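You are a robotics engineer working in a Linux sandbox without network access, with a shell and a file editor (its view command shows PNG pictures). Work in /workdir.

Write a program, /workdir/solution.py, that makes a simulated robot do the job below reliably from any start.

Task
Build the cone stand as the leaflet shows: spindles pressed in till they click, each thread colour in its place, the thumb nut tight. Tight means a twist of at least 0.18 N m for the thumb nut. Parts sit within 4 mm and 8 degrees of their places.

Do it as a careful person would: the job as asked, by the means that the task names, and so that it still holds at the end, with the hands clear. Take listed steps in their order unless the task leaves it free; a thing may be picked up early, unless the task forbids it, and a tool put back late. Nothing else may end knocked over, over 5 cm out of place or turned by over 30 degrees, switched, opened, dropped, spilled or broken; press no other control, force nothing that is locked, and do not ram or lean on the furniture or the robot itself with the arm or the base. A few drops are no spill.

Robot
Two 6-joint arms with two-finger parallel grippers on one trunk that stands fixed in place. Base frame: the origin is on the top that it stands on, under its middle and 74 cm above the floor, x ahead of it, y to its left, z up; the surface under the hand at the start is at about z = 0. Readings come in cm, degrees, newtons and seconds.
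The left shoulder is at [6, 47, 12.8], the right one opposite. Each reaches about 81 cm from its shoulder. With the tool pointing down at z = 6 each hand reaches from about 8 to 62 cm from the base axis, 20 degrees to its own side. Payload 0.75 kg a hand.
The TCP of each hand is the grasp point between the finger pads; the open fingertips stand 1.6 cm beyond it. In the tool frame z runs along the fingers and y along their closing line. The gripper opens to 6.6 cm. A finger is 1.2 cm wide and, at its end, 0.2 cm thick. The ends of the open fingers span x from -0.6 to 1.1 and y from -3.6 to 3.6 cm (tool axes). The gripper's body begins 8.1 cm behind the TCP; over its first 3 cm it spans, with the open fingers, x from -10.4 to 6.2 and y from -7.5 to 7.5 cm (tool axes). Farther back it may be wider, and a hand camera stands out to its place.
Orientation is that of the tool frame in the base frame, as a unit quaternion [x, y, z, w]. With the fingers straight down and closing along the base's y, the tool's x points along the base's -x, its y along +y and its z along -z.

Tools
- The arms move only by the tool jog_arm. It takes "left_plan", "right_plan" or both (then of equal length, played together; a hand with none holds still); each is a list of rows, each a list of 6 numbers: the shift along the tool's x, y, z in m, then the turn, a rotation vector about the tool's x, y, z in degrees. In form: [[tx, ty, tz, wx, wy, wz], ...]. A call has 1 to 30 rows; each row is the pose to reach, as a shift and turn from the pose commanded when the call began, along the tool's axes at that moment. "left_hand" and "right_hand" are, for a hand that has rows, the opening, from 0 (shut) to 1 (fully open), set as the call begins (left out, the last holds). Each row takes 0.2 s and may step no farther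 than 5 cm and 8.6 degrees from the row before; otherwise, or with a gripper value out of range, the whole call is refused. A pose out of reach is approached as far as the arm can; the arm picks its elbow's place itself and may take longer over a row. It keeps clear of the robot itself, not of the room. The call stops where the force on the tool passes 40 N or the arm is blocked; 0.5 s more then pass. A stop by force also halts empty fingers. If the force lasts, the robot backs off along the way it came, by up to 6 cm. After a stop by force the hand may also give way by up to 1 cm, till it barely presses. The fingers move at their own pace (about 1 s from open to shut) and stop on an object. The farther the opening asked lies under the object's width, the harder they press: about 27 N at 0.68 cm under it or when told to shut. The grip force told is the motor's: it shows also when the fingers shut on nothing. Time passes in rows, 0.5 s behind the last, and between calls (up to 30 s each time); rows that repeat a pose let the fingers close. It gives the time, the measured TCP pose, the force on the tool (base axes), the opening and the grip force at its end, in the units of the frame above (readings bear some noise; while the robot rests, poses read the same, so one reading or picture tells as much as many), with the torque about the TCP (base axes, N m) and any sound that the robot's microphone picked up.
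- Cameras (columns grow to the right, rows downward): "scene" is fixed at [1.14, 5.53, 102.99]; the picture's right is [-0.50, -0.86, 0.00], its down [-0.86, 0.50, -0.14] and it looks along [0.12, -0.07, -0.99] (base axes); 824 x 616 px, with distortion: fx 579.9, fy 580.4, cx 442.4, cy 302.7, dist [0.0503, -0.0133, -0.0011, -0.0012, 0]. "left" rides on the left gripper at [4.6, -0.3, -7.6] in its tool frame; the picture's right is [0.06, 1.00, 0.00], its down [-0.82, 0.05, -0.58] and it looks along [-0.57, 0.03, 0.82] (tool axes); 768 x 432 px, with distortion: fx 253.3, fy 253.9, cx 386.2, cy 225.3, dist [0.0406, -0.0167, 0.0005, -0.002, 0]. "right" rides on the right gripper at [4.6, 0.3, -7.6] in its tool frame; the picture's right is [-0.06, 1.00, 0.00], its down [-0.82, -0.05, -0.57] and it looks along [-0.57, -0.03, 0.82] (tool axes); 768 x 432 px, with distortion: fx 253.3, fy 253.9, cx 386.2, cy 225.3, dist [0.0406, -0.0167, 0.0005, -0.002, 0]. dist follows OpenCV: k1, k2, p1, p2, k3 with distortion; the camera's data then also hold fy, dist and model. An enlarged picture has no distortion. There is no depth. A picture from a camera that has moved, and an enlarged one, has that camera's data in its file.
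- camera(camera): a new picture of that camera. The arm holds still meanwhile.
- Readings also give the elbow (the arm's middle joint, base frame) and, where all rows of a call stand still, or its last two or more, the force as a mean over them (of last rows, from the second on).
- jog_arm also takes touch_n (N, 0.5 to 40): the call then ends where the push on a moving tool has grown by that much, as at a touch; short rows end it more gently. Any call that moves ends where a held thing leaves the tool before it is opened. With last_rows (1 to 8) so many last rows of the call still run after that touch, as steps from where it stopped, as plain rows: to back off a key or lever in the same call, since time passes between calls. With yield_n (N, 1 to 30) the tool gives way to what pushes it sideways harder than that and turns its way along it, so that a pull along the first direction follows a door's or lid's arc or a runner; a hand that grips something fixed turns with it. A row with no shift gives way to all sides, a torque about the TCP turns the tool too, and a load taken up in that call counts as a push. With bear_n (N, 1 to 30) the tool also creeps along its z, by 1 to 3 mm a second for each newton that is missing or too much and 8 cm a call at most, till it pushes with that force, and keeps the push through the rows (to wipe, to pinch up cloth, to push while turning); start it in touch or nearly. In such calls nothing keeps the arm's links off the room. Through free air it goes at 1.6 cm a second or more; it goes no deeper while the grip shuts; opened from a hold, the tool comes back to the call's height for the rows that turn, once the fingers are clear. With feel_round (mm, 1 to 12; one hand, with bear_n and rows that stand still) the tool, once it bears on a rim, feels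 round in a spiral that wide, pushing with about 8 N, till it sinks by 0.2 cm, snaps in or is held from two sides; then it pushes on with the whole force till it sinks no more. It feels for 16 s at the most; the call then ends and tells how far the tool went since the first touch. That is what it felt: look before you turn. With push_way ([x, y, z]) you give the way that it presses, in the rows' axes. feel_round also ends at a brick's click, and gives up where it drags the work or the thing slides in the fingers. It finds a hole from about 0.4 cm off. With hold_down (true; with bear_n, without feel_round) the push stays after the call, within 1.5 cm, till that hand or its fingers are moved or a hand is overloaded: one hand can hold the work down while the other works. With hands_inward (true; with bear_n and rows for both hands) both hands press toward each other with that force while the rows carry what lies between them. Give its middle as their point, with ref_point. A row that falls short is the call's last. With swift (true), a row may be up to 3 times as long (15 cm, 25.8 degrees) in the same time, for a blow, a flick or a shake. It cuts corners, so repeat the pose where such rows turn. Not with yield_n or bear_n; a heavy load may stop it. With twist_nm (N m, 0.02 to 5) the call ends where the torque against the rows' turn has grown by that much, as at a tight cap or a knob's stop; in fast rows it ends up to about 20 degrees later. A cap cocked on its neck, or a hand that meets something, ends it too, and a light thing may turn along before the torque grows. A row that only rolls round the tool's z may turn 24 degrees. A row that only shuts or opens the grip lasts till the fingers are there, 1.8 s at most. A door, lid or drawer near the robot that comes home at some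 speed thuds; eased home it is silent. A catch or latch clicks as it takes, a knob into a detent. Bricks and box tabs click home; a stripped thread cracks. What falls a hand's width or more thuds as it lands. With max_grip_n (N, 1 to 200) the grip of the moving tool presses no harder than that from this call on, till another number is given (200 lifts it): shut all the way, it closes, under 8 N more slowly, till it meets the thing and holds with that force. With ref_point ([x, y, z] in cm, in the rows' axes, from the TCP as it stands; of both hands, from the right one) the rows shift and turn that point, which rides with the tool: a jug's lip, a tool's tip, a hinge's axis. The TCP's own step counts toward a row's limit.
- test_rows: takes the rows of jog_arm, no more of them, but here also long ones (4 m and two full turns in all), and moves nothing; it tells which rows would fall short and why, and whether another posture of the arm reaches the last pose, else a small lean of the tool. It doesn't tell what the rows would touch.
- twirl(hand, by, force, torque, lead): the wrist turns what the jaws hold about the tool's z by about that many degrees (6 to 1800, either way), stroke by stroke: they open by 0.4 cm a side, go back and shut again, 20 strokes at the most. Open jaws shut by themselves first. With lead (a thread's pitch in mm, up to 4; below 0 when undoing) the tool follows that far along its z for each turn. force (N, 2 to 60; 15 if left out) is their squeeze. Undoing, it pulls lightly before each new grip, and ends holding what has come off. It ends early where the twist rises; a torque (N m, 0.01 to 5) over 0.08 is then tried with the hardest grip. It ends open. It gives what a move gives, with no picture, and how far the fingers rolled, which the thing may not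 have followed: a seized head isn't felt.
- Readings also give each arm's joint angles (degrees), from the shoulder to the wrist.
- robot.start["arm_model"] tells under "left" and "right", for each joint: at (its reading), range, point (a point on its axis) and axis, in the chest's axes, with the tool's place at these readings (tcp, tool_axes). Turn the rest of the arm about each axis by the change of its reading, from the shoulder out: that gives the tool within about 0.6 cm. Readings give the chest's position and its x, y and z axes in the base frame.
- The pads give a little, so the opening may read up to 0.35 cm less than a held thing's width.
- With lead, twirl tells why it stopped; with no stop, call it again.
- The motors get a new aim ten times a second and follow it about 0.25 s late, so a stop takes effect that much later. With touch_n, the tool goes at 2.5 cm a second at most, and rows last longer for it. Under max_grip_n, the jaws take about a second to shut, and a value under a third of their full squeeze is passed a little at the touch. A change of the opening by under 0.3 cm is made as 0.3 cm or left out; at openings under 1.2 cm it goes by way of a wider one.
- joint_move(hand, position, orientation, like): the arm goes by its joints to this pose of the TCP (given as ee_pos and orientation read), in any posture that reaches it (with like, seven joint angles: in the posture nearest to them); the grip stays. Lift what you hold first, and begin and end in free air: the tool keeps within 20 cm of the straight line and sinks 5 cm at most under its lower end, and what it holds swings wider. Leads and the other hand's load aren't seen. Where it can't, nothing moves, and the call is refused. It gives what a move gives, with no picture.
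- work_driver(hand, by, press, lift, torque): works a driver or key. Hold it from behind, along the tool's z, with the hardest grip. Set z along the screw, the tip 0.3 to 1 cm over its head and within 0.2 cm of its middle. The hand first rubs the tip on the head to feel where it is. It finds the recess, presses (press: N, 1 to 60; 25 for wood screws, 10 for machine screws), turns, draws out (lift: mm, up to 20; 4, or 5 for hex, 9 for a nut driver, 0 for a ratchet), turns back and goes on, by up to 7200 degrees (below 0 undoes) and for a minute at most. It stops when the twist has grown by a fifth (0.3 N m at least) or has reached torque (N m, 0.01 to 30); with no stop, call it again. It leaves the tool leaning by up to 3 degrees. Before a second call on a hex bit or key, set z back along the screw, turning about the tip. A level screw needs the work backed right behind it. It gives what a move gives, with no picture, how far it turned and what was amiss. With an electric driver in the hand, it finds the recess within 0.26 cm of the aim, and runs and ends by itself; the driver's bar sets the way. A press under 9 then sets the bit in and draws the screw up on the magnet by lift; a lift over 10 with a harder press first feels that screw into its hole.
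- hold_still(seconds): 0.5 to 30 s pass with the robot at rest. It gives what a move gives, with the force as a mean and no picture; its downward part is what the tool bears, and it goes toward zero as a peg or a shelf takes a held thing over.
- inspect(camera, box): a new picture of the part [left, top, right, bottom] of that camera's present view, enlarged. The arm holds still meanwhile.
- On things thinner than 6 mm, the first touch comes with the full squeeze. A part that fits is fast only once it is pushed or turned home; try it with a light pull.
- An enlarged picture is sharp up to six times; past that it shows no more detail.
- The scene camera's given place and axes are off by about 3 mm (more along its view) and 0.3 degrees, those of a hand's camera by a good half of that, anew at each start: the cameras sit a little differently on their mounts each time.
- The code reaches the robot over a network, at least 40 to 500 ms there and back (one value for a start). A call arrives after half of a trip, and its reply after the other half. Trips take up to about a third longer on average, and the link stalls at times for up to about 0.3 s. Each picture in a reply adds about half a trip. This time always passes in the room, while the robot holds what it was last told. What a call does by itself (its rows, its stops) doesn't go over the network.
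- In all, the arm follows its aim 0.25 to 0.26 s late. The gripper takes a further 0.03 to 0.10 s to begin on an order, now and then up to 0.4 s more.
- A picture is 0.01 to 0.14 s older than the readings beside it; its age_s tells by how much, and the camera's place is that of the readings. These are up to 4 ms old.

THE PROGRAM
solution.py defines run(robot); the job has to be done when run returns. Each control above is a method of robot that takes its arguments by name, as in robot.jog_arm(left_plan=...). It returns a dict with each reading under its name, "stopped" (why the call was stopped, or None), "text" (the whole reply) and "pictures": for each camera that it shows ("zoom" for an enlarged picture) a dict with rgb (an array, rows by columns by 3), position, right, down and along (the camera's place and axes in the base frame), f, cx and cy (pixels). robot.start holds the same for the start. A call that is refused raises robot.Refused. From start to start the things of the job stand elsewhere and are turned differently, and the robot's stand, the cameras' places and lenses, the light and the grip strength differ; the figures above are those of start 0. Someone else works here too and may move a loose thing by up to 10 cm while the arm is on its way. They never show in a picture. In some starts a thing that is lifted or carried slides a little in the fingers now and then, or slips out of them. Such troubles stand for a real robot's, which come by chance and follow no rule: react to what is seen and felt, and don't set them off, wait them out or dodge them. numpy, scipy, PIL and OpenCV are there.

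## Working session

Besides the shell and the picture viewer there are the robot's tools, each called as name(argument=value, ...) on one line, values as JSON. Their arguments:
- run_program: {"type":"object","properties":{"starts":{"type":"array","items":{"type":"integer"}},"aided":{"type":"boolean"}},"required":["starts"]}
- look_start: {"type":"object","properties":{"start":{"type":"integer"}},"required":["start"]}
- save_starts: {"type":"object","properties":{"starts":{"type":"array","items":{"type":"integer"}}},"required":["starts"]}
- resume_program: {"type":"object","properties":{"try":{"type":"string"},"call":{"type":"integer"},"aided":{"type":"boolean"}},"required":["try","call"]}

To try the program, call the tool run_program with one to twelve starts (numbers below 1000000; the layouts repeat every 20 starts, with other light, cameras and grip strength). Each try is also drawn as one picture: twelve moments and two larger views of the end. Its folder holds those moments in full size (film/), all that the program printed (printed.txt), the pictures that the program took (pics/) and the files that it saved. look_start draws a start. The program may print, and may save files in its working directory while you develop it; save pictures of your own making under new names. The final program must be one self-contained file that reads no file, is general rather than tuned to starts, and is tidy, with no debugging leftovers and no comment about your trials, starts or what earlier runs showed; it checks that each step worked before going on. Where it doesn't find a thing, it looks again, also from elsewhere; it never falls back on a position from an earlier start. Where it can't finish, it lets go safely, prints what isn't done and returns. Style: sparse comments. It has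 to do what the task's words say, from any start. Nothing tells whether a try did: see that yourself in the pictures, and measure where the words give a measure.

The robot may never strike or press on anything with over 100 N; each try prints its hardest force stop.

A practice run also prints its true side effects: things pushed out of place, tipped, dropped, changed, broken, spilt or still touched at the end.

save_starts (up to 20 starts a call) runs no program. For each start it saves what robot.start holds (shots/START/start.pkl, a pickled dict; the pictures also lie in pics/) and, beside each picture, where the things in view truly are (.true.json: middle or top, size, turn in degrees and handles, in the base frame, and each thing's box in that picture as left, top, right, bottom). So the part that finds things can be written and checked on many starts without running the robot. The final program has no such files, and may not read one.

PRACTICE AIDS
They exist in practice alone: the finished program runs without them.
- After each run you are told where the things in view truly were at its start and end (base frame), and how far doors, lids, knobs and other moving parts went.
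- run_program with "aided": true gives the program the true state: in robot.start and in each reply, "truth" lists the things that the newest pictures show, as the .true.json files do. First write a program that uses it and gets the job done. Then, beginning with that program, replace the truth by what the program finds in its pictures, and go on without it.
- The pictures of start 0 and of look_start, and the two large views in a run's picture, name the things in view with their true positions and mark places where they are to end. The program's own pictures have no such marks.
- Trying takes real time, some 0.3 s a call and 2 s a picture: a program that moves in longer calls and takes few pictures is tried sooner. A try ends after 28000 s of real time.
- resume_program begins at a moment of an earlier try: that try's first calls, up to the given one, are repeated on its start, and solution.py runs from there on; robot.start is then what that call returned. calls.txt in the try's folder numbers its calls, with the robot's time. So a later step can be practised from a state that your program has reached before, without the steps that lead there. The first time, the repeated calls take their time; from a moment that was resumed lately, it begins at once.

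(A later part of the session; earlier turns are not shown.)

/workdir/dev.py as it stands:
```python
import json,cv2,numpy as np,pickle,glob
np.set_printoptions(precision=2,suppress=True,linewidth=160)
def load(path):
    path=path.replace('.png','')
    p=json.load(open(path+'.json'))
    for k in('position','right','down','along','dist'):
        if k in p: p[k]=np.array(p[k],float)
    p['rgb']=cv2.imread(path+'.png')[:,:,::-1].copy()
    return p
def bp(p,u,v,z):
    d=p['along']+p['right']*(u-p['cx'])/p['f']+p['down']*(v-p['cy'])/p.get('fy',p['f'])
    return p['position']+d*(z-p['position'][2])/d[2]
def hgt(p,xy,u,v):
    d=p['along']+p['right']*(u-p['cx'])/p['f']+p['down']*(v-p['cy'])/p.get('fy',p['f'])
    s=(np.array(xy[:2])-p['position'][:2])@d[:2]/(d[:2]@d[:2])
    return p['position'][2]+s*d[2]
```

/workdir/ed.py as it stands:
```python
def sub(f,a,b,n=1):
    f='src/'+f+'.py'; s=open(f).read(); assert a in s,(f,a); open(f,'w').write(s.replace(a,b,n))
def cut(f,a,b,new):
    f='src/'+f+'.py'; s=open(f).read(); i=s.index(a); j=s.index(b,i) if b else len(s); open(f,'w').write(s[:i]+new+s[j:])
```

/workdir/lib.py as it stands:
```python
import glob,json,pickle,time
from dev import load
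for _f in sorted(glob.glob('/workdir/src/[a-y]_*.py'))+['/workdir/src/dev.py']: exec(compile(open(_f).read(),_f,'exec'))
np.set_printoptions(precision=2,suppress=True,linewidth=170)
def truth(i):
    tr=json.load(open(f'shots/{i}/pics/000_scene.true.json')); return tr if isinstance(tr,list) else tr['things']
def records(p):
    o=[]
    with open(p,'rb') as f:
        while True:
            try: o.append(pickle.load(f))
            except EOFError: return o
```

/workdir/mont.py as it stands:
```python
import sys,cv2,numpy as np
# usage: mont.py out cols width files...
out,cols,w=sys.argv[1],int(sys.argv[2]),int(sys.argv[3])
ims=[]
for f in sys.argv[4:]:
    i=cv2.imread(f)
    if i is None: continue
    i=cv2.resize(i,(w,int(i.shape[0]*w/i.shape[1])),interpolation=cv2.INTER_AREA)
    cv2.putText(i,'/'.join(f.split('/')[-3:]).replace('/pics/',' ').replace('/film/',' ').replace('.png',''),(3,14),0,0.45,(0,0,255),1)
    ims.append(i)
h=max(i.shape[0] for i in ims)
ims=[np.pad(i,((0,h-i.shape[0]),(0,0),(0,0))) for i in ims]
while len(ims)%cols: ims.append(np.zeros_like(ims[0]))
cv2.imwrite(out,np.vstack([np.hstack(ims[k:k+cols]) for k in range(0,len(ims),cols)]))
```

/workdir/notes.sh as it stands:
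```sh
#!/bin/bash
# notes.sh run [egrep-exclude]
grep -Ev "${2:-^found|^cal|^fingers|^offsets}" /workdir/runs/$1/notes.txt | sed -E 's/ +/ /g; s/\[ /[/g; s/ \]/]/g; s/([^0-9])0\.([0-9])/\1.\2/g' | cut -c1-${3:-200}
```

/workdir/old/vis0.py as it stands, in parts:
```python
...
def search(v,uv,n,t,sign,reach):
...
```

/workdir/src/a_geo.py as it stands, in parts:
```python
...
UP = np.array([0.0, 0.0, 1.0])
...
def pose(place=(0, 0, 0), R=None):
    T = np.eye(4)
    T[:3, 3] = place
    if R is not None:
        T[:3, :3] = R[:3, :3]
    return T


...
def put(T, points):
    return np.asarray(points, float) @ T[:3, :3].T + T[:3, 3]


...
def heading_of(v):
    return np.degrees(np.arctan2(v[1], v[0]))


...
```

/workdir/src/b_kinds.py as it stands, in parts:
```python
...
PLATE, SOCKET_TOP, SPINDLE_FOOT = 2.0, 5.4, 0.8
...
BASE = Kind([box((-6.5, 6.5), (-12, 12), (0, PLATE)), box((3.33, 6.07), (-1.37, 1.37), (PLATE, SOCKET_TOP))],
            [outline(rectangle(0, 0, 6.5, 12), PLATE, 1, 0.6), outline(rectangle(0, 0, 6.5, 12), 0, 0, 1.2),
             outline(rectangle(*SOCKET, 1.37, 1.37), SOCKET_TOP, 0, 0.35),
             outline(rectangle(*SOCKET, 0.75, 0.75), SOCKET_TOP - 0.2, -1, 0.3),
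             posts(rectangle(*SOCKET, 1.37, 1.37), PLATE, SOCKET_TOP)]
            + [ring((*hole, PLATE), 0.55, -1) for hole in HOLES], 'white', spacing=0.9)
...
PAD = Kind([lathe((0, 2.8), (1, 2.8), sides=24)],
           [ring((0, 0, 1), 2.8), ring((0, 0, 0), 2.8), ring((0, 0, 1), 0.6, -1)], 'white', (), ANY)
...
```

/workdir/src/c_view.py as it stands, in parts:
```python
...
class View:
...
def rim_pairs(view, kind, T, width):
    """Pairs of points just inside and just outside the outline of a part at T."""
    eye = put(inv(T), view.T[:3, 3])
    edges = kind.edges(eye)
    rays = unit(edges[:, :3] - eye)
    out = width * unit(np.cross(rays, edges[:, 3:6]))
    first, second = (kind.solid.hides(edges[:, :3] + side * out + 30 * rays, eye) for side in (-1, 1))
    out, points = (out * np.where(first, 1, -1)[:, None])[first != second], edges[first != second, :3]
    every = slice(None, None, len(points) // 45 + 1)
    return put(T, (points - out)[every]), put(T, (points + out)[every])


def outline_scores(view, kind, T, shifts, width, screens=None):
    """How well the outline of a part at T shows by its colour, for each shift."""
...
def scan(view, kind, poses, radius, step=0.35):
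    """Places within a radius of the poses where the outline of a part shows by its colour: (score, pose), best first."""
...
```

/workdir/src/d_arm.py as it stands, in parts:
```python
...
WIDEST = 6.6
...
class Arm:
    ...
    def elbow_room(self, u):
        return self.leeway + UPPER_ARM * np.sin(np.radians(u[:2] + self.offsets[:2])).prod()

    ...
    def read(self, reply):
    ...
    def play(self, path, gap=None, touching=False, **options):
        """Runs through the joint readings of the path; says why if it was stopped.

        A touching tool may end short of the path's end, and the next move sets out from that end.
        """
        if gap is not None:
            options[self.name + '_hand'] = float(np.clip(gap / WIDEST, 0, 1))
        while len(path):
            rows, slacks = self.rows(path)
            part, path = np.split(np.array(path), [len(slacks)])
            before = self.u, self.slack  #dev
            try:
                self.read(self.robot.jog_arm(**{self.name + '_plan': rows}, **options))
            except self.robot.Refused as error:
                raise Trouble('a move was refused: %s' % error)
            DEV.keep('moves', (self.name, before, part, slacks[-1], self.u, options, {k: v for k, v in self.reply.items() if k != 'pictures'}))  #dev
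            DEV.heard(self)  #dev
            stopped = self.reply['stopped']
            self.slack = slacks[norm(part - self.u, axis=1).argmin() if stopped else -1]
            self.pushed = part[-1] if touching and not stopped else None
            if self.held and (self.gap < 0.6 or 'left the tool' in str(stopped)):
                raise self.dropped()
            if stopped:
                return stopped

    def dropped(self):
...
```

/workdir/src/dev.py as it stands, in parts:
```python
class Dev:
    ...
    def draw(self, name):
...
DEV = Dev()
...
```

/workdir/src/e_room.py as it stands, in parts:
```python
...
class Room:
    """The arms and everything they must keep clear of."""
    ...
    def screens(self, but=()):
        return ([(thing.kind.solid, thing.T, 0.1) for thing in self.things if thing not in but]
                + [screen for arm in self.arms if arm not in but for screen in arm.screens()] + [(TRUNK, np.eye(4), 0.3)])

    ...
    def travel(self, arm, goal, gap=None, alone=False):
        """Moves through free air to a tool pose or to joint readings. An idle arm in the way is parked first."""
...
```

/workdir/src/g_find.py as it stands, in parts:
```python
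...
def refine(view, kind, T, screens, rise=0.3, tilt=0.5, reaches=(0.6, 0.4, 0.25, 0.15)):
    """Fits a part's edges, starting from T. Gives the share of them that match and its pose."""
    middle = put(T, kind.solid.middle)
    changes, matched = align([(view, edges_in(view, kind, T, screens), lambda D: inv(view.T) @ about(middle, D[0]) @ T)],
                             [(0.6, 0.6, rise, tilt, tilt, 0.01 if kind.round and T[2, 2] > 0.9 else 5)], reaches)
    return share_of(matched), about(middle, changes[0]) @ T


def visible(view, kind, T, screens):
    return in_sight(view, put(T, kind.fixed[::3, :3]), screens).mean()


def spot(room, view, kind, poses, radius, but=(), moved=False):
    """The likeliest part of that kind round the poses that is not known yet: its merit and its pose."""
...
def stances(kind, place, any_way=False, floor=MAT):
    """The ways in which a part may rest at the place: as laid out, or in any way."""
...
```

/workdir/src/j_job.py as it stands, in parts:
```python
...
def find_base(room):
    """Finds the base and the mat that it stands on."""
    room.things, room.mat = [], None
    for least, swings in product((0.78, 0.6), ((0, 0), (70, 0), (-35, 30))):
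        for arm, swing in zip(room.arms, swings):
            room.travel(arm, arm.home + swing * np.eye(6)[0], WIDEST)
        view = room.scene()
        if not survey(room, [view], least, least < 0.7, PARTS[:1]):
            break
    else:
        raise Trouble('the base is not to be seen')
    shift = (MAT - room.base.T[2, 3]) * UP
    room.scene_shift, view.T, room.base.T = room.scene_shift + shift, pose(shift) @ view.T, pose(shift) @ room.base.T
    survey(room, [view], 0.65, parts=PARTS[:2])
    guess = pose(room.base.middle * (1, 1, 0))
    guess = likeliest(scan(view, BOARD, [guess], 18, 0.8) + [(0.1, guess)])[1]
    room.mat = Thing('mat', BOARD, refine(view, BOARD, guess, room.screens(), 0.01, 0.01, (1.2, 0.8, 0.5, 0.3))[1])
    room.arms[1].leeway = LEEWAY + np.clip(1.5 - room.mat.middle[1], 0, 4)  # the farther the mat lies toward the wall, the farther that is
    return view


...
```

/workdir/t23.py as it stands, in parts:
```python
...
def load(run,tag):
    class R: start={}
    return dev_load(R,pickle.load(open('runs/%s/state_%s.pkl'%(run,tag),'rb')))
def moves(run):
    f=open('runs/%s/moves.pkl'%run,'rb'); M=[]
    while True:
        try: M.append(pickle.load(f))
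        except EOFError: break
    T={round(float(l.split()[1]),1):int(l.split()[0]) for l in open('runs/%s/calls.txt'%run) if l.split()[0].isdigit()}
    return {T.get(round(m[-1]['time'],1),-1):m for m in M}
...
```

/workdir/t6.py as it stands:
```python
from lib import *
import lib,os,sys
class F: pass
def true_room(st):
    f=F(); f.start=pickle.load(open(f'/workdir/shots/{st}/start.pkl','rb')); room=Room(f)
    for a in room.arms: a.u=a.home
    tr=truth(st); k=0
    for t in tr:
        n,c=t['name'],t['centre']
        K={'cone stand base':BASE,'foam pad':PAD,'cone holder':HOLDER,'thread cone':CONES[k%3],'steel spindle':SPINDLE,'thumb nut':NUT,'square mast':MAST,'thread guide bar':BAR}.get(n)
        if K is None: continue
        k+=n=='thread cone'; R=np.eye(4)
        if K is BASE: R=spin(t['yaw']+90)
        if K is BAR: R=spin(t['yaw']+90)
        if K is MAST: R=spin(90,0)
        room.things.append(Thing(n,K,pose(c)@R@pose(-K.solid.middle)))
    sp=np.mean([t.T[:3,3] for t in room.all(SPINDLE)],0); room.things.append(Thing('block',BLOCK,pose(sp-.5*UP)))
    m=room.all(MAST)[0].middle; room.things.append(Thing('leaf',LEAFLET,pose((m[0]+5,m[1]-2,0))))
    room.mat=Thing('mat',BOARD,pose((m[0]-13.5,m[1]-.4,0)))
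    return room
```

```bash
cd /workdir && for s in 102 108 109 113 118; do echo == $s; ./notes.sh 022_start$s 'xxx' 190 | sed -n '/^strokes/,$p' | grep -vE '^ trim|gauge|^watch' | grep -B7 -A1 'slid off' | cut -c1-170 | head -30; done
```

```text
== 102
stroke 16 110 None ase -89. 0 bar -90. 4 [29.1, -1.9, 25.1] -14. Fz -1. Tz .11 gap 2.51 20.
stroke 17 110 None ase -89. 0 bar -90. 3 [28.9, -2.0, 25.1] -123. Fz .9 Tz .12 gap 2.45 20.3
stroke 18 110 None ase -89. 0 bar -90. 2 [28.9, -1.8, 25.1] 128. Fz -1.8 Tz .12 gap 2.51 19.2
stroke 19 110 None ase -89. 0 bar -92. 1 [29.1, -2.0, 25.1] 26. Fz -.5 Tz .22 gap 2.45 18.4
 nut .1 0
 !! right call 525 stopped in row 24 (right hand): the held thing left the tool; the commanded pose is now the measured one
stroke 20 90 row 24): the held thing left the ase -89. 0 bar -90. 2 [28.8, -2.8, 25.1] 25. Fz 1.5 Tz .01 gap 0. 24.3
TROUBLE Trouble('the fingers slid off the thumb nut') call 525
strokes right 20. 90 30
 nut .08 1
 nut .08 0
stroke 0 60 None ase -89. 0 bar -90. 2 [28.8, -2.6, 25.1] 23. Fz -4.3 Tz .02 gap 2.23 18.
stroke 1 60 None ase -89. 0 bar -90. 2 [28.8, -2.6, 25.1] 22. Fz -2. Tz .09 gap 2.2 16.5
 !! right call 546 stopped in row 12 (right hand): the held thing left the tool; the commanded pose is now the measured one
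stroke 2 41 row 12): the held thing left the ase -91. 0 bar -92. 2 [29.0, -3.2, 25.1] 19. Fz -1.6 Tz 0. gap 0. 24.5
TROUBLE Trouble('the fingers slid off the thumb nut') call 546
strokes right 20. 80 40
== 108
stroke 16 110 None ase -90. 0 bar -92. 4 [30.7, -2.1, 25.1] -73. Fz -1.3 Tz .08 gap 2.51 18.8
stroke 17 110 None ase -90. 0 bar -91. 3 [30.6, -2.1, 25.1] 178. Fz -1.4 Tz .08 gap 2.43 19.6
stroke 18 110 None ase -90. 0 bar -91. 2 [30.5, -1.9, 25.1] 69. Fz -3.7 Tz .08 gap 2.51 19.7
stroke 19 110 None ase -90. 0 bar -93. 1 [30.8, -2.2, 25.1] -35. Fz -.8 Tz .26 gap 2.43 18.5
 nut .18 0
 !! right call 398 stopped in row 24 (right hand): the held thing left the tool; the commanded pose is now the measured one
stroke 20 90 row 24): the held thing left the ase -90. 0 bar -91. 2 [30.3, -3.0, 25.1] -34. Fz 1. Tz -.04 gap 0. 25.5
TROUBLE Trouble('the fingers slid off the thumb nut') call 398
strokes right 20. 90 30
 nut .12 1
 nut .11 0
 !! right call 412 stopped in row 17 (right hand): the held thing left the tool; the commanded pose is now the measured one
stroke 0 60 row 17): the held thing left the ase -90. 0 bar -91. 2 [30.4, -2.9, 25.1] -35. Fz -.5 Tz -.03 gap 0. 25.7
TROUBLE Trouble('the fingers slid off the thumb nut') call 412
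strokes right 20. 80 40
== 109
stroke 16 110 None ase -90. 0 bar -92. 4 [30.6, -1.9, 25.1] -68. Fz -.1 Tz .1 gap 2.45 19.
stroke 17 110 None ase -90. 0 bar -91. 3 [30.3, -1.9, 25.1] -177. Fz -.3 Tz .1 gap 2.44 18.9
stroke 18 110 None ase -90. 0 bar -92. 2 [30.4, -1.8, 25.1] 75. Fz -.3 Tz .13 gap 2.5 19.8
stroke 19 110 None ase -90. 0 bar -93. 1 [30.6, -1.9, 25.1] -33. Fz -.2 Tz .29 gap 2.44 19.3
 nut .19 0
 !! right call 537 stopped in row 25 (right hand): the held thing left the tool; the commanded pose is now the measured one
stroke 20 98 row 25): the held thing left the ase -90. 0 bar -92. 2 [30.1, -2.8, 25.1] -33. Fz .3 Tz -.03 gap 0. 26.
TROUBLE Trouble('the fingers slid off the thumb nut') call 537
strokes right 20. 90 30
 nut .12 1
 nut .11 0
stroke 0 60 None ase -90. 0 bar -92. 2 [30.1, -2.6, 25.1] -35. Fz -6.3 Tz .11 gap 2.12 18.5
 !! right call 553 stopped in row 16 (right hand): the held thing left the tool; the commanded pose is now the measured one
stroke 1 56 row 16): the held thing left the ase -90. 0 bar -92. 2 [30.1, -2.8, 25.1] -35. Fz -1.4 Tz -.01 gap 0. 25.5
TROUBLE Trouble('the fingers slid off the thumb nut') call 553
strokes right 20. 80 40
== 113
stroke 16 110 None ase -90. 0 bar -91. 4 [30.4, -2.0, 25.1] -3. Fz .1 Tz .13 gap 2.45 19.2
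stroke 17 110 None ase -90. 0 bar -91. 3 [30.2, -2.0, 25.1] -112. Fz .4 Tz .06 gap 2.5 19.2
stroke 18 110 None ase -90. 0 bar -91. 2 [30.3, -2.0, 25.1] 141. Fz -.2 Tz .08 gap 2.47 17.9
stroke 19 110 None ase -90. 0 bar -92. 1 [30.4, -1.9, 25.1] 32. Fz -.4 Tz .19 gap 2.45 19.3
 nut .16 0
 !! right call 489 stopped in row 20 (right hand): the held thing left the tool; the commanded pose is now the measured one
stroke 20 75 row 20): the held thing left the ase -90. 0 bar -91. 2 [30.1, -2.8, 25.1] 30. Fz -.5 Tz -.01 gap 0. .7
TROUBLE Trouble('the fingers slid off the thumb nut') call 489
strokes right 20. 90 30
 nut .09 1
 nut .08 0
stroke 0 60 None ase -90. 0 bar -91. 2 [30.1, -2.7, 25.1] 27. Fz .8 Tz .13 gap 2.12 19.1
stroke 1 60 None ase -90. 0 bar -91. 2 [30.2, -2.7, 25.1] 26. Fz .3 Tz .12 gap 2.12 18.2
 !! right call 513 stopped in row 17 (right hand): the held thing left the tool; the commanded pose is now the measured one
stroke 2 60 row 17): the held thing left the ase -90. 0 bar -91. 3 [29.9, -2.8, 25.1] 25. Fz -1.1 Tz .02 gap 0. 25.3
TROUBLE Trouble('the fingers slid off the thumb nut') call 513
strokes right 20. 80 40
 nut .03 1
 nut .05 0
stroke 0 40 None ase -90. 0 bar -91. 2 [30.2, -2.6, 25.1] 24. Fz -3.8 Tz .08 gap 2.29 19.1
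stroke 1 40 None ase -90. 1 bar -91. 3 [29.8, -2.9, 25.2] 24. Fz .1 Tz 0. gap 1.62 18.2
TROUBLE Trouble('the fingers slid off the thumb nut') call 530
strokes right 20. 80 40
== 118
stroke 16 110 None ase -90. 0 bar -91. 4 [30.5, -1.8, 25.1] 21. Fz -4.4 Tz .12 gap 2.46 18.5
stroke 17 110 None ase -90. 0 bar -91. 3 [30.3, -1.7, 25.1] -90. Fz -2. Tz .12 gap 2.44 18.3
stroke 18 110 None ase -90. 0 bar -92. 2 [30.7, -1.7, 25.1] 161. Fz .2 Tz .15 gap 2.51 19.3
stroke 19 110 None ase -90. 0 bar -92. 1 [30.3, -1.9, 25.1] 58. Fz .2 Tz .28 gap 2.44 19.3
 nut .16 0
 !! right call 452 stopped in row 25 (right hand): the held thing left the tool; the commanded pose is now the measured one
stroke 20 94 row 25): the held thing left the ase -90. 0 bar -91. 2 [30.2, -2.7, 25.1] 57. Fz .8 Tz 0. gap 0. 25.5
TROUBLE Trouble('the fingers slid off the thumb nut') call 452
strokes right 20. 90 30
```

```bash
cd /workdir && for s in 117 114 106; do echo == $s; ./notes.sh 022_start$s 'xxx' 190 | sed -n '/^strokes/,$p' | grep -E '^stroke ' | sed -E 's/ase.*(bar)/\1/' | tail -9; done; sed -n 1,60p t23.py
```

```text
== 117
stroke 14 110 None bar 88. 5 [29.5, 2.3, 25.2] -94. Fz -.3 Tz .12 gap 2.48 23.2
stroke 15 110 None bar 88. 5 [29.4, 2.4, 25.2] 157. Fz -.5 Tz .12 gap 2.44 23.5
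stroke 16 110 None bar 87. 4 [29.5, 2.4, 25.1] 46. Fz -.3 Tz .06 gap 2.44 23.3
stroke 17 110 None bar 87. 3 [29.5, 2.3, 25.1] -63. Fz -.5 Tz .1 gap 2.51 22.5
stroke 18 110 None bar 87. 2 [29.5, 2.3, 25.1] -171. Fz .2 Tz .11 gap 2.48 23.
stroke 19 94 row 26: the torque grew by the a bar 87. 2 [29.6, 2.3, 25.1] 93. Fz 5.4 Tz -.02 gap 2.48 23.3
stroke 20 36 None bar 85. 1 [29.3, 2.6, 25.1] 79. Fz 3.7 Tz .14 gap 2.44 22.9
stroke 21 20 row 6 the torque grew by the am bar 86. 0 [29.2, 2.9, 25.0] 78. Fz -.8 Tz -.04 gap 2.41 23.
stroke 22 15 row 10: the torque grew by the a bar 86. 1 [29.3, 2.9, 25.1] 79. Fz .2 Tz -.05 gap 2.44 23.6
== 114
stroke 12 110 None bar -88. 6 [34.5, 4.7, 25.3] -128. Fz -.4 Tz .12 gap 2.46 22.6
stroke 13 110 None bar -87. 6 [34.5, 4.8, 25.2] 124. Fz -6. Tz .11 gap 2.5 22.2
stroke 14 110 None bar -87. 6 [34.6, 4.8, 25.2] 16. Fz .4 Tz .13 gap 2.46 21.8
stroke 15 110 None bar -87. 6 [34.6, 4.8, 25.2] -94. Fz -.2 Tz .11 gap 2.5 21.7
stroke 16 110 None bar -88. 5 [34.5, 4.8, 25.1] 160. Fz 1. Tz .1 gap 2.5 18.9
stroke 17 110 None bar -88. 3 [34.6, 4.7, 25.1] 50. Fz .1 Tz .13 gap 2.46 22.
stroke 18 110 None bar -88. 3 [34.5, 4.8, 25.1] -59. Fz 0. Tz .11 gap 2.5 20.3
stroke 19 106 row 29: the torque grew by the a bar -88. 1 [34.7, 4.6, 25.1] -159. Fz 4.9 Tz -.12 gap 2.46 21.6
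stroke 20 25 row 14: the torque grew by the a bar -90. 1 [34.9, 4.5, 25.1] -165. Fz .2 Tz .08 gap 2.46 20.7
== 106
stroke 13 110 None bar -90. 6 [30.2, -2.4, 25.2] 106. Fz -.6 Tz .07 gap 2.5 19.1
stroke 14 110 None bar -90. 6 [30.2, -2.2, 25.2] -3. Fz .4 Tz .08 gap 2.44 18.9
stroke 15 110 None bar -90. 5 [30.3, -2.2, 25.2] -114. Fz .8 Tz .12 gap 2.5 19.
stroke 16 110 None bar -91. 5 [30.2, -2.3, 25.1] 138. Fz -.5 Tz .09 gap 2.49 18.6
stroke 17 110 None bar -91. 4 [30.2, -2.2, 25.1] 28. Fz -.1 Tz .09 gap 2.45 19.
stroke 18 110 None bar -91. 2 [30.2, -2.3, 25.1] -82. Fz -.1 Tz .09 gap 2.5 19.2
stroke 19 110 None bar -91. 1 [30.2, -2.3, 25.1] 173. Fz -.8 Tz .21 gap 2.45 17.2
stroke 20 39 row 11): the torque grew by the bar -92. 1 [30.5, -2.5, 25.1] 160. Fz -.5 Tz -.01 gap 2.45 18.4
stroke 21 6 row 4 : the torque grew by the a bar -92. 2 [30.3, -2.6, 25.1] 160. Fz .3 Tz .01 gap 2.46 18.5
import sys,pickle,numpy as np
from lib import *
import lib
def load(run,tag):
    class R: start={}
    return dev_load(R,pickle.load(open('runs/%s/state_%s.pkl'%(run,tag),'rb')))
def moves(run):
    f=open('runs/%s/moves.pkl'%run,'rb'); M=[]
    while True:
        try: M.append(pickle.load(f))
        except EOFError: break
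    T={round(float(l.split()[1]),1):int(l.split()[0]) for l in open('runs/%s/calls.txt'%run) if l.split()[0].isdigit()}
    return {T.get(round(m[-1]['time'],1),-1):m for m in M}
if __name__=='__main__':
    room=load('020_start100','step14'); M=moves('020_start100'); L,R=room.arms
    for c in (744,746,748,749,750):
        if c not in M: continue
        r=M[c][-1]; L.read(r); R.read(r); print(c,L.u.round(),L.force,R.force)
    for u in M[749][2][::2]:
        print(u.round(), round(room.clearance(R,u,3.9,L.cloud()),1), round(room.clearance(R,u,3.9,room.cloud(but=room.all(NUT))),1), R.tool_at(u)[:3,3].round(1))
```

```bash
cd /workdir && cat > t29.py <<'E'
import re,sys,numpy as np
for s in sys.argv[1:]:
    rows=[]
    for l in open('runs/%s/notes.txt'%s):
        if l.startswith(('stroke ','test')) and 'bar' in l:
            m=re.search(r'bar (\S+) (\S+) \[(.*?)\] (\S+) Fz (\S+) Tz (\S+) gap (\S+) (\S+)',l)
            if not m: continue
            rows.append((l[:9].strip(),'torque' in l,float(m[1]),float(m[4]),float(m[6]),float(m[7]),float(m[8])))
    tot=0; out=[]
    for a,b in zip(rows,rows[1:]):
        d=-((b[3]-b[2])-(a[3]-a[2])); d=(d+60)%360-60; tot+=d
        out.append('%s%s:%d%s'%(b[0].replace('stroke ','s').replace('test ','t'),'*'*b[1],tot-2000,'' if b[1] or 'back' in b[0] else '(%.2f)'%b[4]))
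    print(s,rows[0][-1],' '.join(out[17:]))
E
python3 t29.py 022_start{102,106,108,109,113,114,117,118}
```

```text
022_start102 18.8 s18:-36(0.12) s19:64(0.22) s20:67(0.01) s0:69(0.02) s1:70(0.09) s2:71(0.00) s0:72(0.19) s1:73(0.20) s2*:74 s3*:74
022_start106 19.5 s18:-33(0.09) s19:72(0.21) s20*:84 s21*:84
022_start108 18.8 s18:-34(0.08) s19:68(0.26) s20:69(-0.04) s0:70(-0.03) s0:92(0.32) s1*:91 s2*:92
022_start109 18.9 s18:-42(0.13) s19:65(0.29) s20:66(-0.03) s0:68(0.11) s1:68(-0.01) s0:69(0.02) s1*:70 s2*:72 t0.12*:71 tback:72 t0.24*:74 tback:74 t0.32*:75 tback:76 t0.42*:80 tback:81
022_start113 19.0 s18:-45(0.08) s19:63(0.19) s20:66(-0.01) s0:69(0.13) s1:70(0.12) s2:71(0.02) s0:72(0.08) s1:72(0.00) s0*:72 s1*:73 t0.12*:73 tback:73 t0.24:81(0.41) tback:81 t0.32*:82 tback:82 t0.42*:84 tback:85
022_start114 21.9 s18:-32(0.11) s19*:68 s20*:72
022_start117 22.2 s18:-29(0.11) s19*:67 s20:79(0.14) s21*:81 s22*:80 t0.12*:81 tback:81 t0.24:81(0.17) tback:81 t0.32:82(0.16) tback:82 t0.42:83(0.21) tback:83
022_start118 18.6 s18:-37(0.15) s19:66(0.28) s20:68(0.00) s0:69(0.13) s1*:70 s2:72(0.14) s3*:75 s4*:76
```

```bash
cd /workdir && ls runs/022_start115/pics | head; python3 mont.py view/a.jpg 2 700 $(ls runs/022_start115/pics/*scene*.* | grep -v json | head -2); sed -n 1,40p t25.py; cat lib.py
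```

```text
000_left.json
000_left.png
000_right.json
000_right.png
000_scene.json
000_scene.png
004_scene.json
004_scene.png
008_scene.json
008_scene.png
# recorded pictures of a run with the room as it then was
from t23 import *
import os,re
from dev import load as pic
NAMES={'cone stand base':BASE,'foam pad':PAD,'cone holder':HOLDER,'thread cone':CONES[0],'steel spindle':SPINDLE,'thumb nut':NUT,'square mast':MAST,'thread guide bar':BAR}
def frames(run,want=None):
    d='/workdir/runs/'+run; os.chdir('/workdir'); M=moves(run); cs=sorted(M)
    calls=[int(l.split()[0]) for l in open(d+'/calls.txt') if l.split()[0].isdigit() and l.split()[3] in('camera','inspect')]
    files=sorted((f for f in os.listdir(d+'/pics') if f.endswith('png') and not f.startswith('000')),key=lambda f:int(f.split('_')[0]))
    S=sorted((pickle.load(open(d+'/'+f,'rb'))['calls'],f[6:-4]) for f in os.listdir(d) if f.startswith('state_'))
    for c,f in zip(calls,files):
        if c<S[0][0] or want and not want(c,f): continue
        os.chdir('/workdir'); room=load(run,[t for k,t in S if k<=c][-1]); r=M[max(k for k in cs if k<c)][-1]
        for a in room.arms: a.read(r); a.fix=np.eye(4)
        v=View(pic(d+'/pics/'+f)); arm=None
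        if 'scene' in f: v.T=pose(room.scene_shift)@v.T
        else:
            arm=min(room.arms,key=lambda a:norm((a.forward(a.u)@a.told_mount-v.T)[:3,3])); arm.u=arm.inverse(v.T@inv(arm.told_mount))
            v.T,v.mount,v.hand=arm.tool@arm.mount,arm.mount,hand_solid(round(arm.gap,1))
        nxt=[k for k in cs if k>c]; tr=M[nxt[0]][-1].get('truth',[]) if nxt else []
        os.chdir('/tmp/w'); yield c,f,room,arm,v,tr
import glob,json,pickle,time
from dev import load
for _f in sorted(glob.glob('/workdir/src/[a-y]_*.py'))+['/workdir/src/dev.py']: exec(compile(open(_f).read(),_f,'exec'))
np.set_printoptions(precision=2,suppress=True,linewidth=170)
def truth(i):
    tr=json.load(open(f'shots/{i}/pics/000_scene.true.json')); return tr if isinstance(tr,list) else tr['things']
def records(p):
    o=[]
    with open(p,'rb') as f:
        while True:
            try: o.append(pickle.load(f))
            except EOFError: return o
```

View /workdir/view/a.jpg

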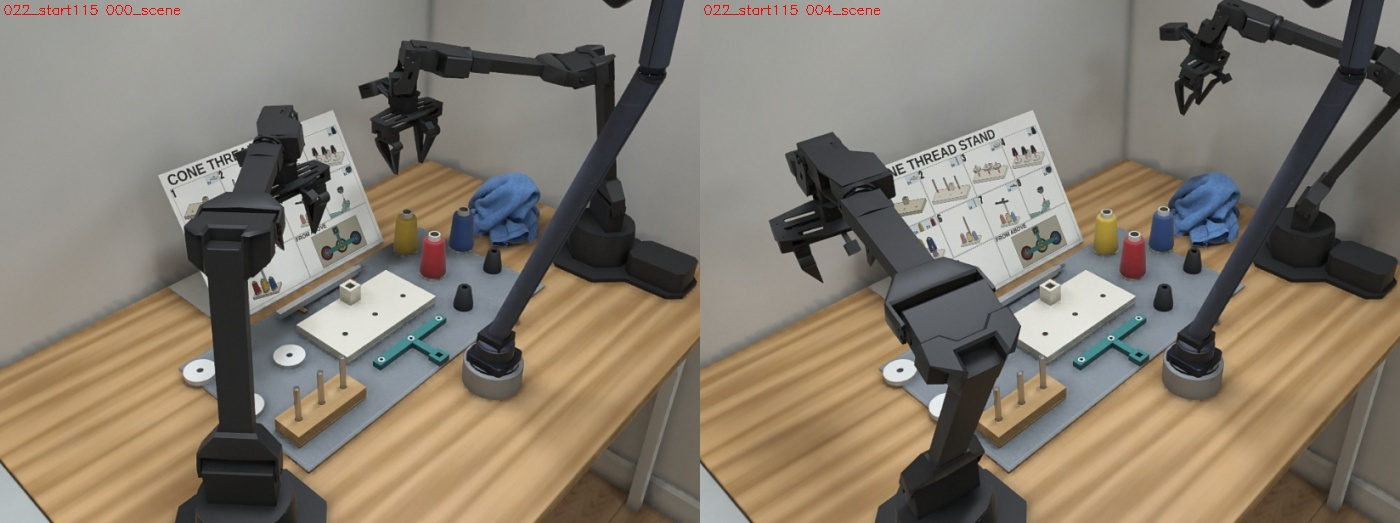

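```bash
cd /workdir && cat t21.py; cat > t30.py <<'E'
from t23 import *
from dev import load as pic
import os
st=pickle.load(open('shots/115/start.pkl','rb'))
class R: start=st
M=moves('022_start115'); room=Room(R)
V=[View(pic('runs/022_start115/pics/%s_scene.png'%f)) for f in ('004','008')]
print([ (t['name'],t['centre'],t['yaw']) for t in truth(115) if 'base' in t['name']], V[0].T[:3,3])
os.chdir('/tmp/w')
for c,v in zip((2,5),V):
    for a in room.arms: a.read(M[c][-1])
    m,T=spot(room,v,BASE,stances(BASE,(26,0)),44); print(m,T[:3,3],heading_of(T[:3,0]),DEV.cands)
    print(refine(v,BASE,T,room.screens(),0.25,0.1)[0],outline_scores(v,BASE,T,np.zeros((1,3)),0.6,room.screens())); DEV.draw('/workdir/view/b%d'%c)
E
python3 t30.py
```

```text
# offline: survey of the start pictures (or of a run's parked picture)
from t6 import *
from dev import load as pic
for a in sys.argv[1:]:
    st=int(a.split('start')[-1]); os.chdir('/workdir'); tr=true_room(st); TT=truth(st); f=F(); f.start=pickle.load(open(f'/workdir/shots/{st}/start.pkl','rb')); room=Room(f); p=f.start['pictures']['scene']
    if 'start' in a:
        p=pic('runs/%s/pics/'%a+sorted(x for x in os.listdir('runs/%s/pics'%a) if 'scene.png' in x)[1])
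        for arm in room.arms: arm.u=arm.home
    os.chdir('/tmp/w'); room.travel=lambda *a:None; room.scene=lambda:View(p); t0=time.time()
    try: v=find_base(room)
    except Trouble as e: print(st,e); continue
    d0=(room.base.middle-tr.base.middle)
    o='%d base %s %.0f mat %s %.1f'%(st,d0[:2].round(1),norm(angles(room.base.T@inv(tr.base.T))),(room.mat.middle-d0)[:2].round(1),heading_of(room.mat.T[:3,0]))
    for least in (.8,.62):
        n=len(room.things); miss=survey(room,[v],least)
        for t in room.things[n:]:
            if t.kind in (LEAFLET,BLOCK,SPINDLE): continue
            u=min((u for u in TT if u['name'].split()[-1]==t.name.split()[-1]),key=lambda u:norm(t.middle-u['centre'])); d=t.middle-d0-u['centre']; ti=angle_of(t.T[:3,2],UP)
            if norm(d[:2])>1.2: o+=' WRONG %s %.1f'%(t.name,norm(d))
            elif t.kind.round and (u['tilt']%180>3 or ti>4): o+=' %s %.0f/%d'%(t.name[-4:],ti,u['tilt'])
        o+=' | miss '+','.join(m.split()[0] if 'cone' in m and 'holder' not in m else m.split()[-1] for m in miss)
    print(o,'%.0fs'%(time.time()-t0),flush=True)
[('cone stand base', [26.2, 2.8, 3.3], -90.0)] [-48.66  80.81  86.03]
0.48589042365779367 [28.47  2.92  0.65] 179.9955502048155 [0.49 0.43 0.4  0.34 0.31 0.27]
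0.21455938697318008 [0.76]
0.3929594195665528 [ 46.22 -39.67   0.6 ] 176.25836858218793 [0.39 0.35 0.33 0.31 0.26 0.25]
0.3218390804597701 [0.49]
```

```bash
cd /workdir && cat >> t30.py <<'E'
for a in room.arms: a.read(M[2][-1])
v=V[0]
for s,T in scan(v,BASE,stances(BASE,(26,0)),44,0.6)[:8]:
    r=refine(v,BASE,T,room.screens(),0.25,0.1)
    print(round(s,2),T[:3,3],heading_of(T[:3,0]),visible(v,BASE,T,room.screens()),r[0],r[1][:3,3])
T=pose((26.2,2.8,0.6)); print(refine(v,BASE,T,room.screens(),0.25,0.1),outline_scores(v,BASE,T,np.zeros((1,3)),0.6)); DEV.draw('/workdir/view/b')
im=cv2.imread('/workdir/view/b_0.jpg'); cv2.imwrite('/workdir/view/a.jpg',cv2.resize(im[280:460,320:560],None,fx=4,fy=4))
E
python3 t30.py | tail -14
```

```text
0.3929594195665528 [ 46.22 -39.67   0.6 ] 176.25836858218793 [0.39 0.35 0.33 0.31 0.26 0.25]
0.3218390804597701 [0.49]
0.81 [28.4  3.   0.6] 180.0 1.0 0.21455938697318008 [28.47  2.92  0.65]
0.69 [28.4  2.4  0.6] 0.0 1.0 0.25793650793650796 [28.56  2.91  0.63]
0.65 [27.2 -1.2  0.6] 180.0 1.0 0.13409961685823754 [27.67 -1.47  0.68]
0.64 [-14.8  -8.4   0.6] 180.0 1.0 0.30268199233716475 [-15.18  -8.2    0.44]
0.64 [40.4 22.8  0.6] 180.0 0.37383177570093457 0.15384615384615385 [40.49 23.09  0.6 ]
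0.64 [-14.8  -3.6   0.6] 0.0 1.0 0.26587301587301587 [-15.2   -3.62   0.52]
0.62 [ 46.4 -39.6   0.6] 180.0 1.0 0.2835249042145594 [ 46.25 -39.71   0.61]
0.61 [-14.8  -4.8   0.6] 180.0 1.0 0.27586206896551724 [-15.17  -4.47   0.45]
(np.float64(0.8804780876494024), array([[ 1.  ,  0.  ,  0.  , 26.21],
       [-0.  ,  1.  , -0.  ,  2.78],
       [-0.  ,  0.  ,  1.  ,  0.5 ],
       [ 0.  ,  0.  ,  0.  ,  1.  ]])) [0.59]
```

View /workdir/view/a.jpg

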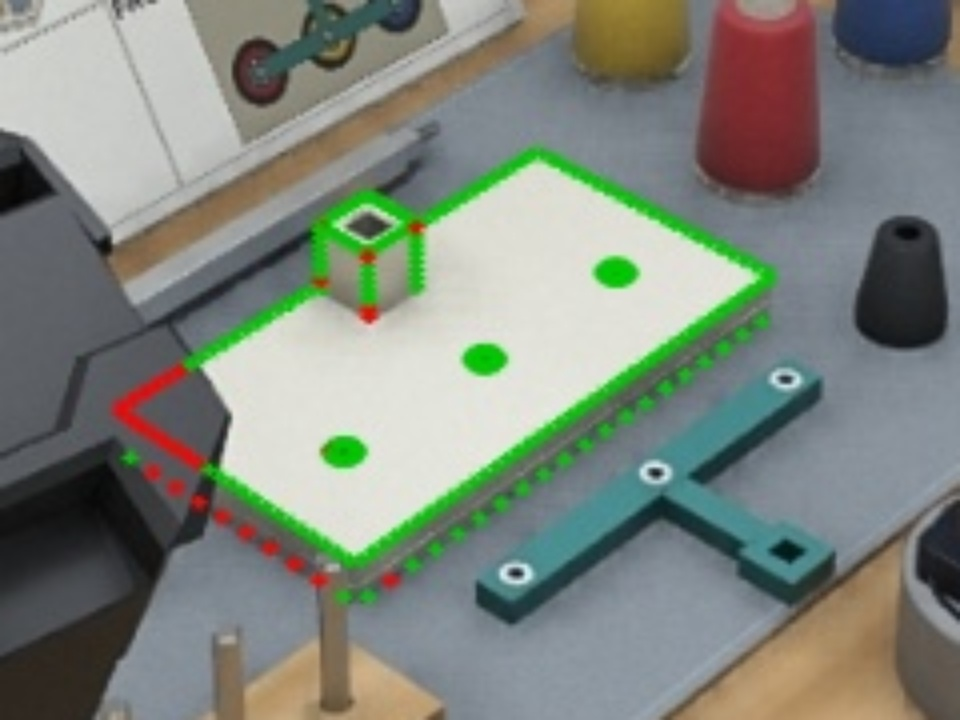

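```bash
cd /workdir && cp -r src old/src_022b && python3 - <<'E'
from ed import *
sub('c_view',"""    every = slice(None, None, len(points) // 45 + 1)
    return put(T, (points - out)[every]), put(T, (points + out)[every])""","""    inner = points - out + {BASE: PLATE, PAD: 1}.get(kind, 0) * UP * (points[:, 2:] < 0.1)  # white sides may be in shade
    every = slice(None, None, len(points) // 45 + 1)
    return put(T, inner[every]), put(T, (points + out)[every])""")
sub('j_job',"""    for least, swings in product((0.78, 0.6), ((0, 0), (70, 0), (-35, 30))):
        for arm, swing in zip(room.arms, swings):
            room.travel(arm, arm.home + swing * np.eye(6)[0], WIDEST)""","""    for least, swings in product((0.78, 0.6), (((0, 0), (0, 0)), ((70, 0), (0, 0)), ((-35, 0), (25, 14)))):
        for arm, swing in zip(room.arms, swings):
            room.travel(arm, arm.home + np.pad(swing, (0, 4)), WIDEST)""")
sub('d_arm',"""            if stopped:
                return stopped
""","""            if 'upper arm' in str(stopped) and self.elbow_room(self.u) < 4:
                self.leeway -= self.elbow_room(self.u) + 1.5
            if stopped:
                return stopped
""")
E
(python3 t21.py 100 101 102 103 104 105 106 107 108 109 022_start115 > /tmp/a.txt &  python3 t21.py 110 111 112 113 114 115 116 117 118 119 > /tmp/b.txt; wait); cat /tmp/a.txt /tmp/b.txt
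```

```text
100 base [0.4 0.4] 0 mat [23.7 -1.5] -1.4  pad 11/12 | miss  | miss  6s
101 base [-0.2  0.2] 0 mat [29.2 -7.2] 0.1 lder 16/14 | miss bar,pad,holder,mast,nut | miss pad,nut 8s
102 base [0.2 0.3] 0 mat [22.8 -2.2] 0.9  pad 4/9 lder 13/12 | miss pad,mast,nut | miss pad,mast,nut 8s
103 the base is not to be seen
104 base [-0.3 -0.1] 1 mat [33.2  2.1] -0.7 lder 13/13 | miss yellow,blue,pad,holder,mast,nut | miss yellow,blue,pad,nut 12s
105 base [ 0.5 -0.4] 0 mat [23.5  0.3] 0.2 lder 8/10 | miss blue,mast | miss blue 9s
106 base [-0.4 -0.5] 0 mat [24.1 -2.2] -0.1  pad 1/9 | miss pad,holder | miss pad,holder 10s
107 base [-0.7  0.5] 0 mat [23.6 -2.6] 0.3 | miss red,yellow,blue,pad,holder | miss yellow,blue,pad,holder 8s
108 base [0.  0.2] 0 mat [24.4 -2.3] -0.1  pad 4/8  pad 8/8 | miss leaflet,blue,holder,nut | miss leaflet 8s
109 base [-0.4 -0.3] 0 mat [24.3 -2.2] 0.1 cone 6/0  pad 10/10 | miss yellow,blue,pad,holder,mast,nut cone 6/0 cone 7/0 lder 13/15 WRONG mast 1.7 | miss pad,nut 14s
115 base [ 0. -0.] 0 mat [24.2  2.8] -0.1 | miss red,yellow,blue,pad,holder,mast,nut WRONG red cone 1.2 WRONG blue cone 1.5 WRONG mast 8.8 | miss pad,nut 13s
110 base [-0.6 -0.5] 0 mat [34.2 -2.3] 0.0 lder 11/11 | miss red,yellow,blue,pad,mast,nut | miss red,yellow,blue,pad,nut 11s
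111 base [-0.2 -0.6] 0 mat [23.7 -0.6] 0.9 cone 4/0 lder 13/14 lder 10/10 WRONG mast 1.4 | miss block,yellow,blue | miss  7s
112 base [-0.3 -0.1] 0 mat [32.4 -0.6] 1.5  pad 3/7 | miss yellow,blue,pad,mast,nut | miss yellow,blue,pad,mast,nut 10s
113 base [ 0.5 -0.3] 0 mat [24.2 -2.1] 0.2 WRONG blue cone 2.6  pad 7/10 | miss red,yellow,pad,holder,mast cone 6/0 lder 9/10 WRONG mast 1.9 | miss yellow,pad 9s
114 base [-0.5  0.3] 0 mat [28.3  3.8] 1.8 cone 8/11  pad 6/10 lder 9/12 | miss  | miss  7s
115 base [ 0. -0.] 0 mat [24.2  2.8] -0.1 | miss leaflet,red,yellow,blue,pad,holder,nut WRONG blue cone 2.2 WRONG cone holder 49.2 WRONG thumb nut 32.9 | miss leaflet,yellow,pad 12s
116 base [ 0.2 -0.1] 0 mat [24.2 -2.1] -0.0 lder 14/16 | miss pad,holder,nut | miss pad 8s
117 base [-0.9  0.8] 0 mat [29.1  2.9] -0.3 lder 12/13 | miss yellow,pad,holder,mast,nut | miss pad 13s
118 base [0.4 1.5] 0 mat [24.3 -2.5] 0.1  pad 7/7 | miss red,yellow,blue,pad,holder,mast cone 8/0 WRONG yellow cone 1.5 WRONG mast 8.2 | miss blue,pad,holder 21s
119 base [-0.3 -0.3] 1 mat [29.2 -2.2] -0.5  pad 11/10  pad 12/13 | miss yellow,mast,nut | miss yellow,mast,nut 28s
```

```bash
cd /workdir && ./notes.sh 022_start105 '^found|^cal|^fingers|^offsets|^  trim' 330 | sed -n '/^plan mast/,$p' | head -40
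```

```text
plan mast right 5.22 3.6 tilt 50. at [0. 0. 13.5] [44.36 31.54 93.12 53.63 38.04 -76.84]
locate mast [.81 .6 .89 .51 .91 .73 .92 .65 .97] moved [0. -20.09 .09] z 2. tilt 89.98
plan mast left 5.57 3.6 tilt 50. at [0. 0. 12.] [-43.7 26.61 103.77 -58.3 29.87 -90.67]
locate mast [.81 .7 .71 .53 .73 .83 .61 .73 .61] moved [-.04 22.38 -.03] z 1.98 tilt 90.
plan mast right 5.13 3.6 tilt 50. at [0. 0. 13.5] [46.12 34.36 87.73 50.68 38.94 -72.34]
locate mast [.83 .94 .65 .77 .65 .87 .76 .72 .8] moved [-.24 -1.35 .02] z 1.99 tilt 90.01
plan mast right 5.19 3.6 tilt 50. at [0. 0. 13.5] [45.12 32.59 91. 52.5 38.7 -75.41]
locate mast [.81 .85 .73 .67 .71 .48 .95 .69 .85] moved [.01 -.27 .01] z 2. tilt 90.02
 at [.02 -.05 -.13] F [-.1 .4 -3.1]
grip mast 1.32 1.4 [.1 0. .03] 32.9
explore [1.08 2.2]
 explored 64 6
watch 8.19 [45. 62.]
 gauge base [.01 .02 0. 0. -0. -.03] mast [-.15 -0. .1 -.11 -1.51 -.06] cam [-.31 -.22 .06 .2 -.1 .23] cam [.06 .12 -.02 -.3 .05 .03] 15/55 219/238 24/43 7/33 rough [-.27 -.42 -.07 .06 .19 .02]
 gauge base [0. 0. 0. 0. 0. 0.] mast [.01 0. .01 .02 .03 .03] cam [0. -0. 0. 0. 0. 0.] cam [-.01 -.01 .02 -0. -0. .01] 0/54 182/232 22/44 3/34 rough 
 in hand .75 [1.87 .21 1.71] [-1.17 38.84 1.]
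 gauge base [0. -0. 0. 0. -0. 0.] mast [.05 .03 .01 -.18 .31 .09] cam [0. -0. 0. 0. 0. 0.] cam [0. -0. .01 -0. -.01 .01] 0/57 195/247 25/28 0/0 rough 
lined mast [.64 .89] [1.42 .24 2.6] [-1.43 37.37 1.14] release 0.
watch 5.86 [45. 62.]
 gauge base [.05 -.05 -0. 0. 0. 0.] mast [-1.19 -.5 -.77 5.11 -9.4 -2.52] cam [.48 -.49 .07 .36 .38 .12] cam [0. .09 -.01 -.01 .03 -.05] 0/6 229/240 25/28 7/28 rough [0. 0. 0. .01 .02 .01]
 gauge base [0. 0. -0. 0. 0. -0.] mast [.05 -0. .04 -.03 .33 .1] cam [0. -.01 -0. 0. 0. 0.] cam [-.01 -.02 .02 -.01 .01 .02] 0/6 205/247 23/31 6/25 rough 
 in hand .68 [-.77 .04 -.63] [-.06 -6.82 -.57]
 gauge base [-0. 0. 0. -0. 0. -0.] mast [-0. 0. .01 -.02 .13 -.02] cam [-.01 .02 .01 -.01 -.01 -.01] cam [-0. -.01 0. -.01 .01 .01] 0/0 206/247 26/42 6/21 rough 
lined mast [.83 .51] [-.7 -.86 -1.81] [5.39 -14.75 -2.68] release 0.
watch 8.35 [45. 62.]
 gauge base [-.04 -.02 0. 0. -0. -.09] mast [.06 .04 .16 -.14 1.06 -1.63] cam [.03 .39 .36 -.29 .17 -.33] cam [-.04 0. -.01 .07 .04 .06] 5/19 213/229 32/42 20/34 rough [-.15 .3 .72 .02 -.01 -.03]
 gauge base [0. -0. 0. -0. 0. 0.] mast [-.02 -0. -0. -.03 -.14 -.04] cam [.01 -0. .02 0. .02 -.01] cam [-.02 -.01 .02 .01 .02 .01] 4/19 169/211 32/43 12/35 rough 
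 in hand .68 [-.58 .04 -.97] [.3 -2.53 -.39]
 gauge base [-.01 -0. 0. 0. -0. .02] mast [.04 0. -.12 .05 -.23 .01] cam [.01 .07 .07 -.13 .02 0.] cam [-.01 -0. 0. -0. 0. -.01] 27/67 195/239 29/36 17/32 rough 
lined mast [.73 .68] [-.61 .76 .03] [-.11 -1.98 -2.15] release 0.
 sunk -.58 [.1 .18] Fz 4.7
 sunk -.16 [.02 .01] Fz -.1
 sunk -.6 [.14 .02] Fz 1.1
watch 7.18 [45. 63.]
watch 5.79 [120. 53.]
 gauge base [-.02 .07 0. -0. -0. .07] mast [0. .04 -.04 -.14 -.05 -.28] cam [-.62 .22 -.23 .17 -.5 -.05] cam [.08 -.07 -.01 -.06 -.12 -.02] cam [.03 .01 .06 .17 .22 .08] 53/55 224/238 177/178 28/32 16/29 9/38 rough [-.87 .16 -.3 .03 .03 -.01 .02 -.06 .13]
 gauge base [0. 0. 0. -0. -0. .01] mast [0. 0. .01 -.01 .04 -.01] cam [-.01 -.02 -.02 .05 -.01 .04] cam [-.01 -.01 .01 0. .02 -.02] cam [-.01 -0. .03 0. 0. .02] 63/63 195/240 126/178 27/32 7/28 6/37 rough 
 in hand .57 [.53 -.04 -.02] [.01 4.08 .39]
 gauge base [-0. 0. 0. 0. -0. .02] mast [-.01 -0. -.01 -.04 -.11 -.01] cam [-.01 -.02 .01 .03 -.01 .04] cam [.01 .02 -.01 .01 -.02 0.] cam [-0. -0. .02 -0. -0. -0.] 61/65 196/238 130/178 27/32 22/28 9/37 rough 
lined mast [.8 .6] [-.22 .13 -.44] [-.1 3.58 .07] release 0.
```

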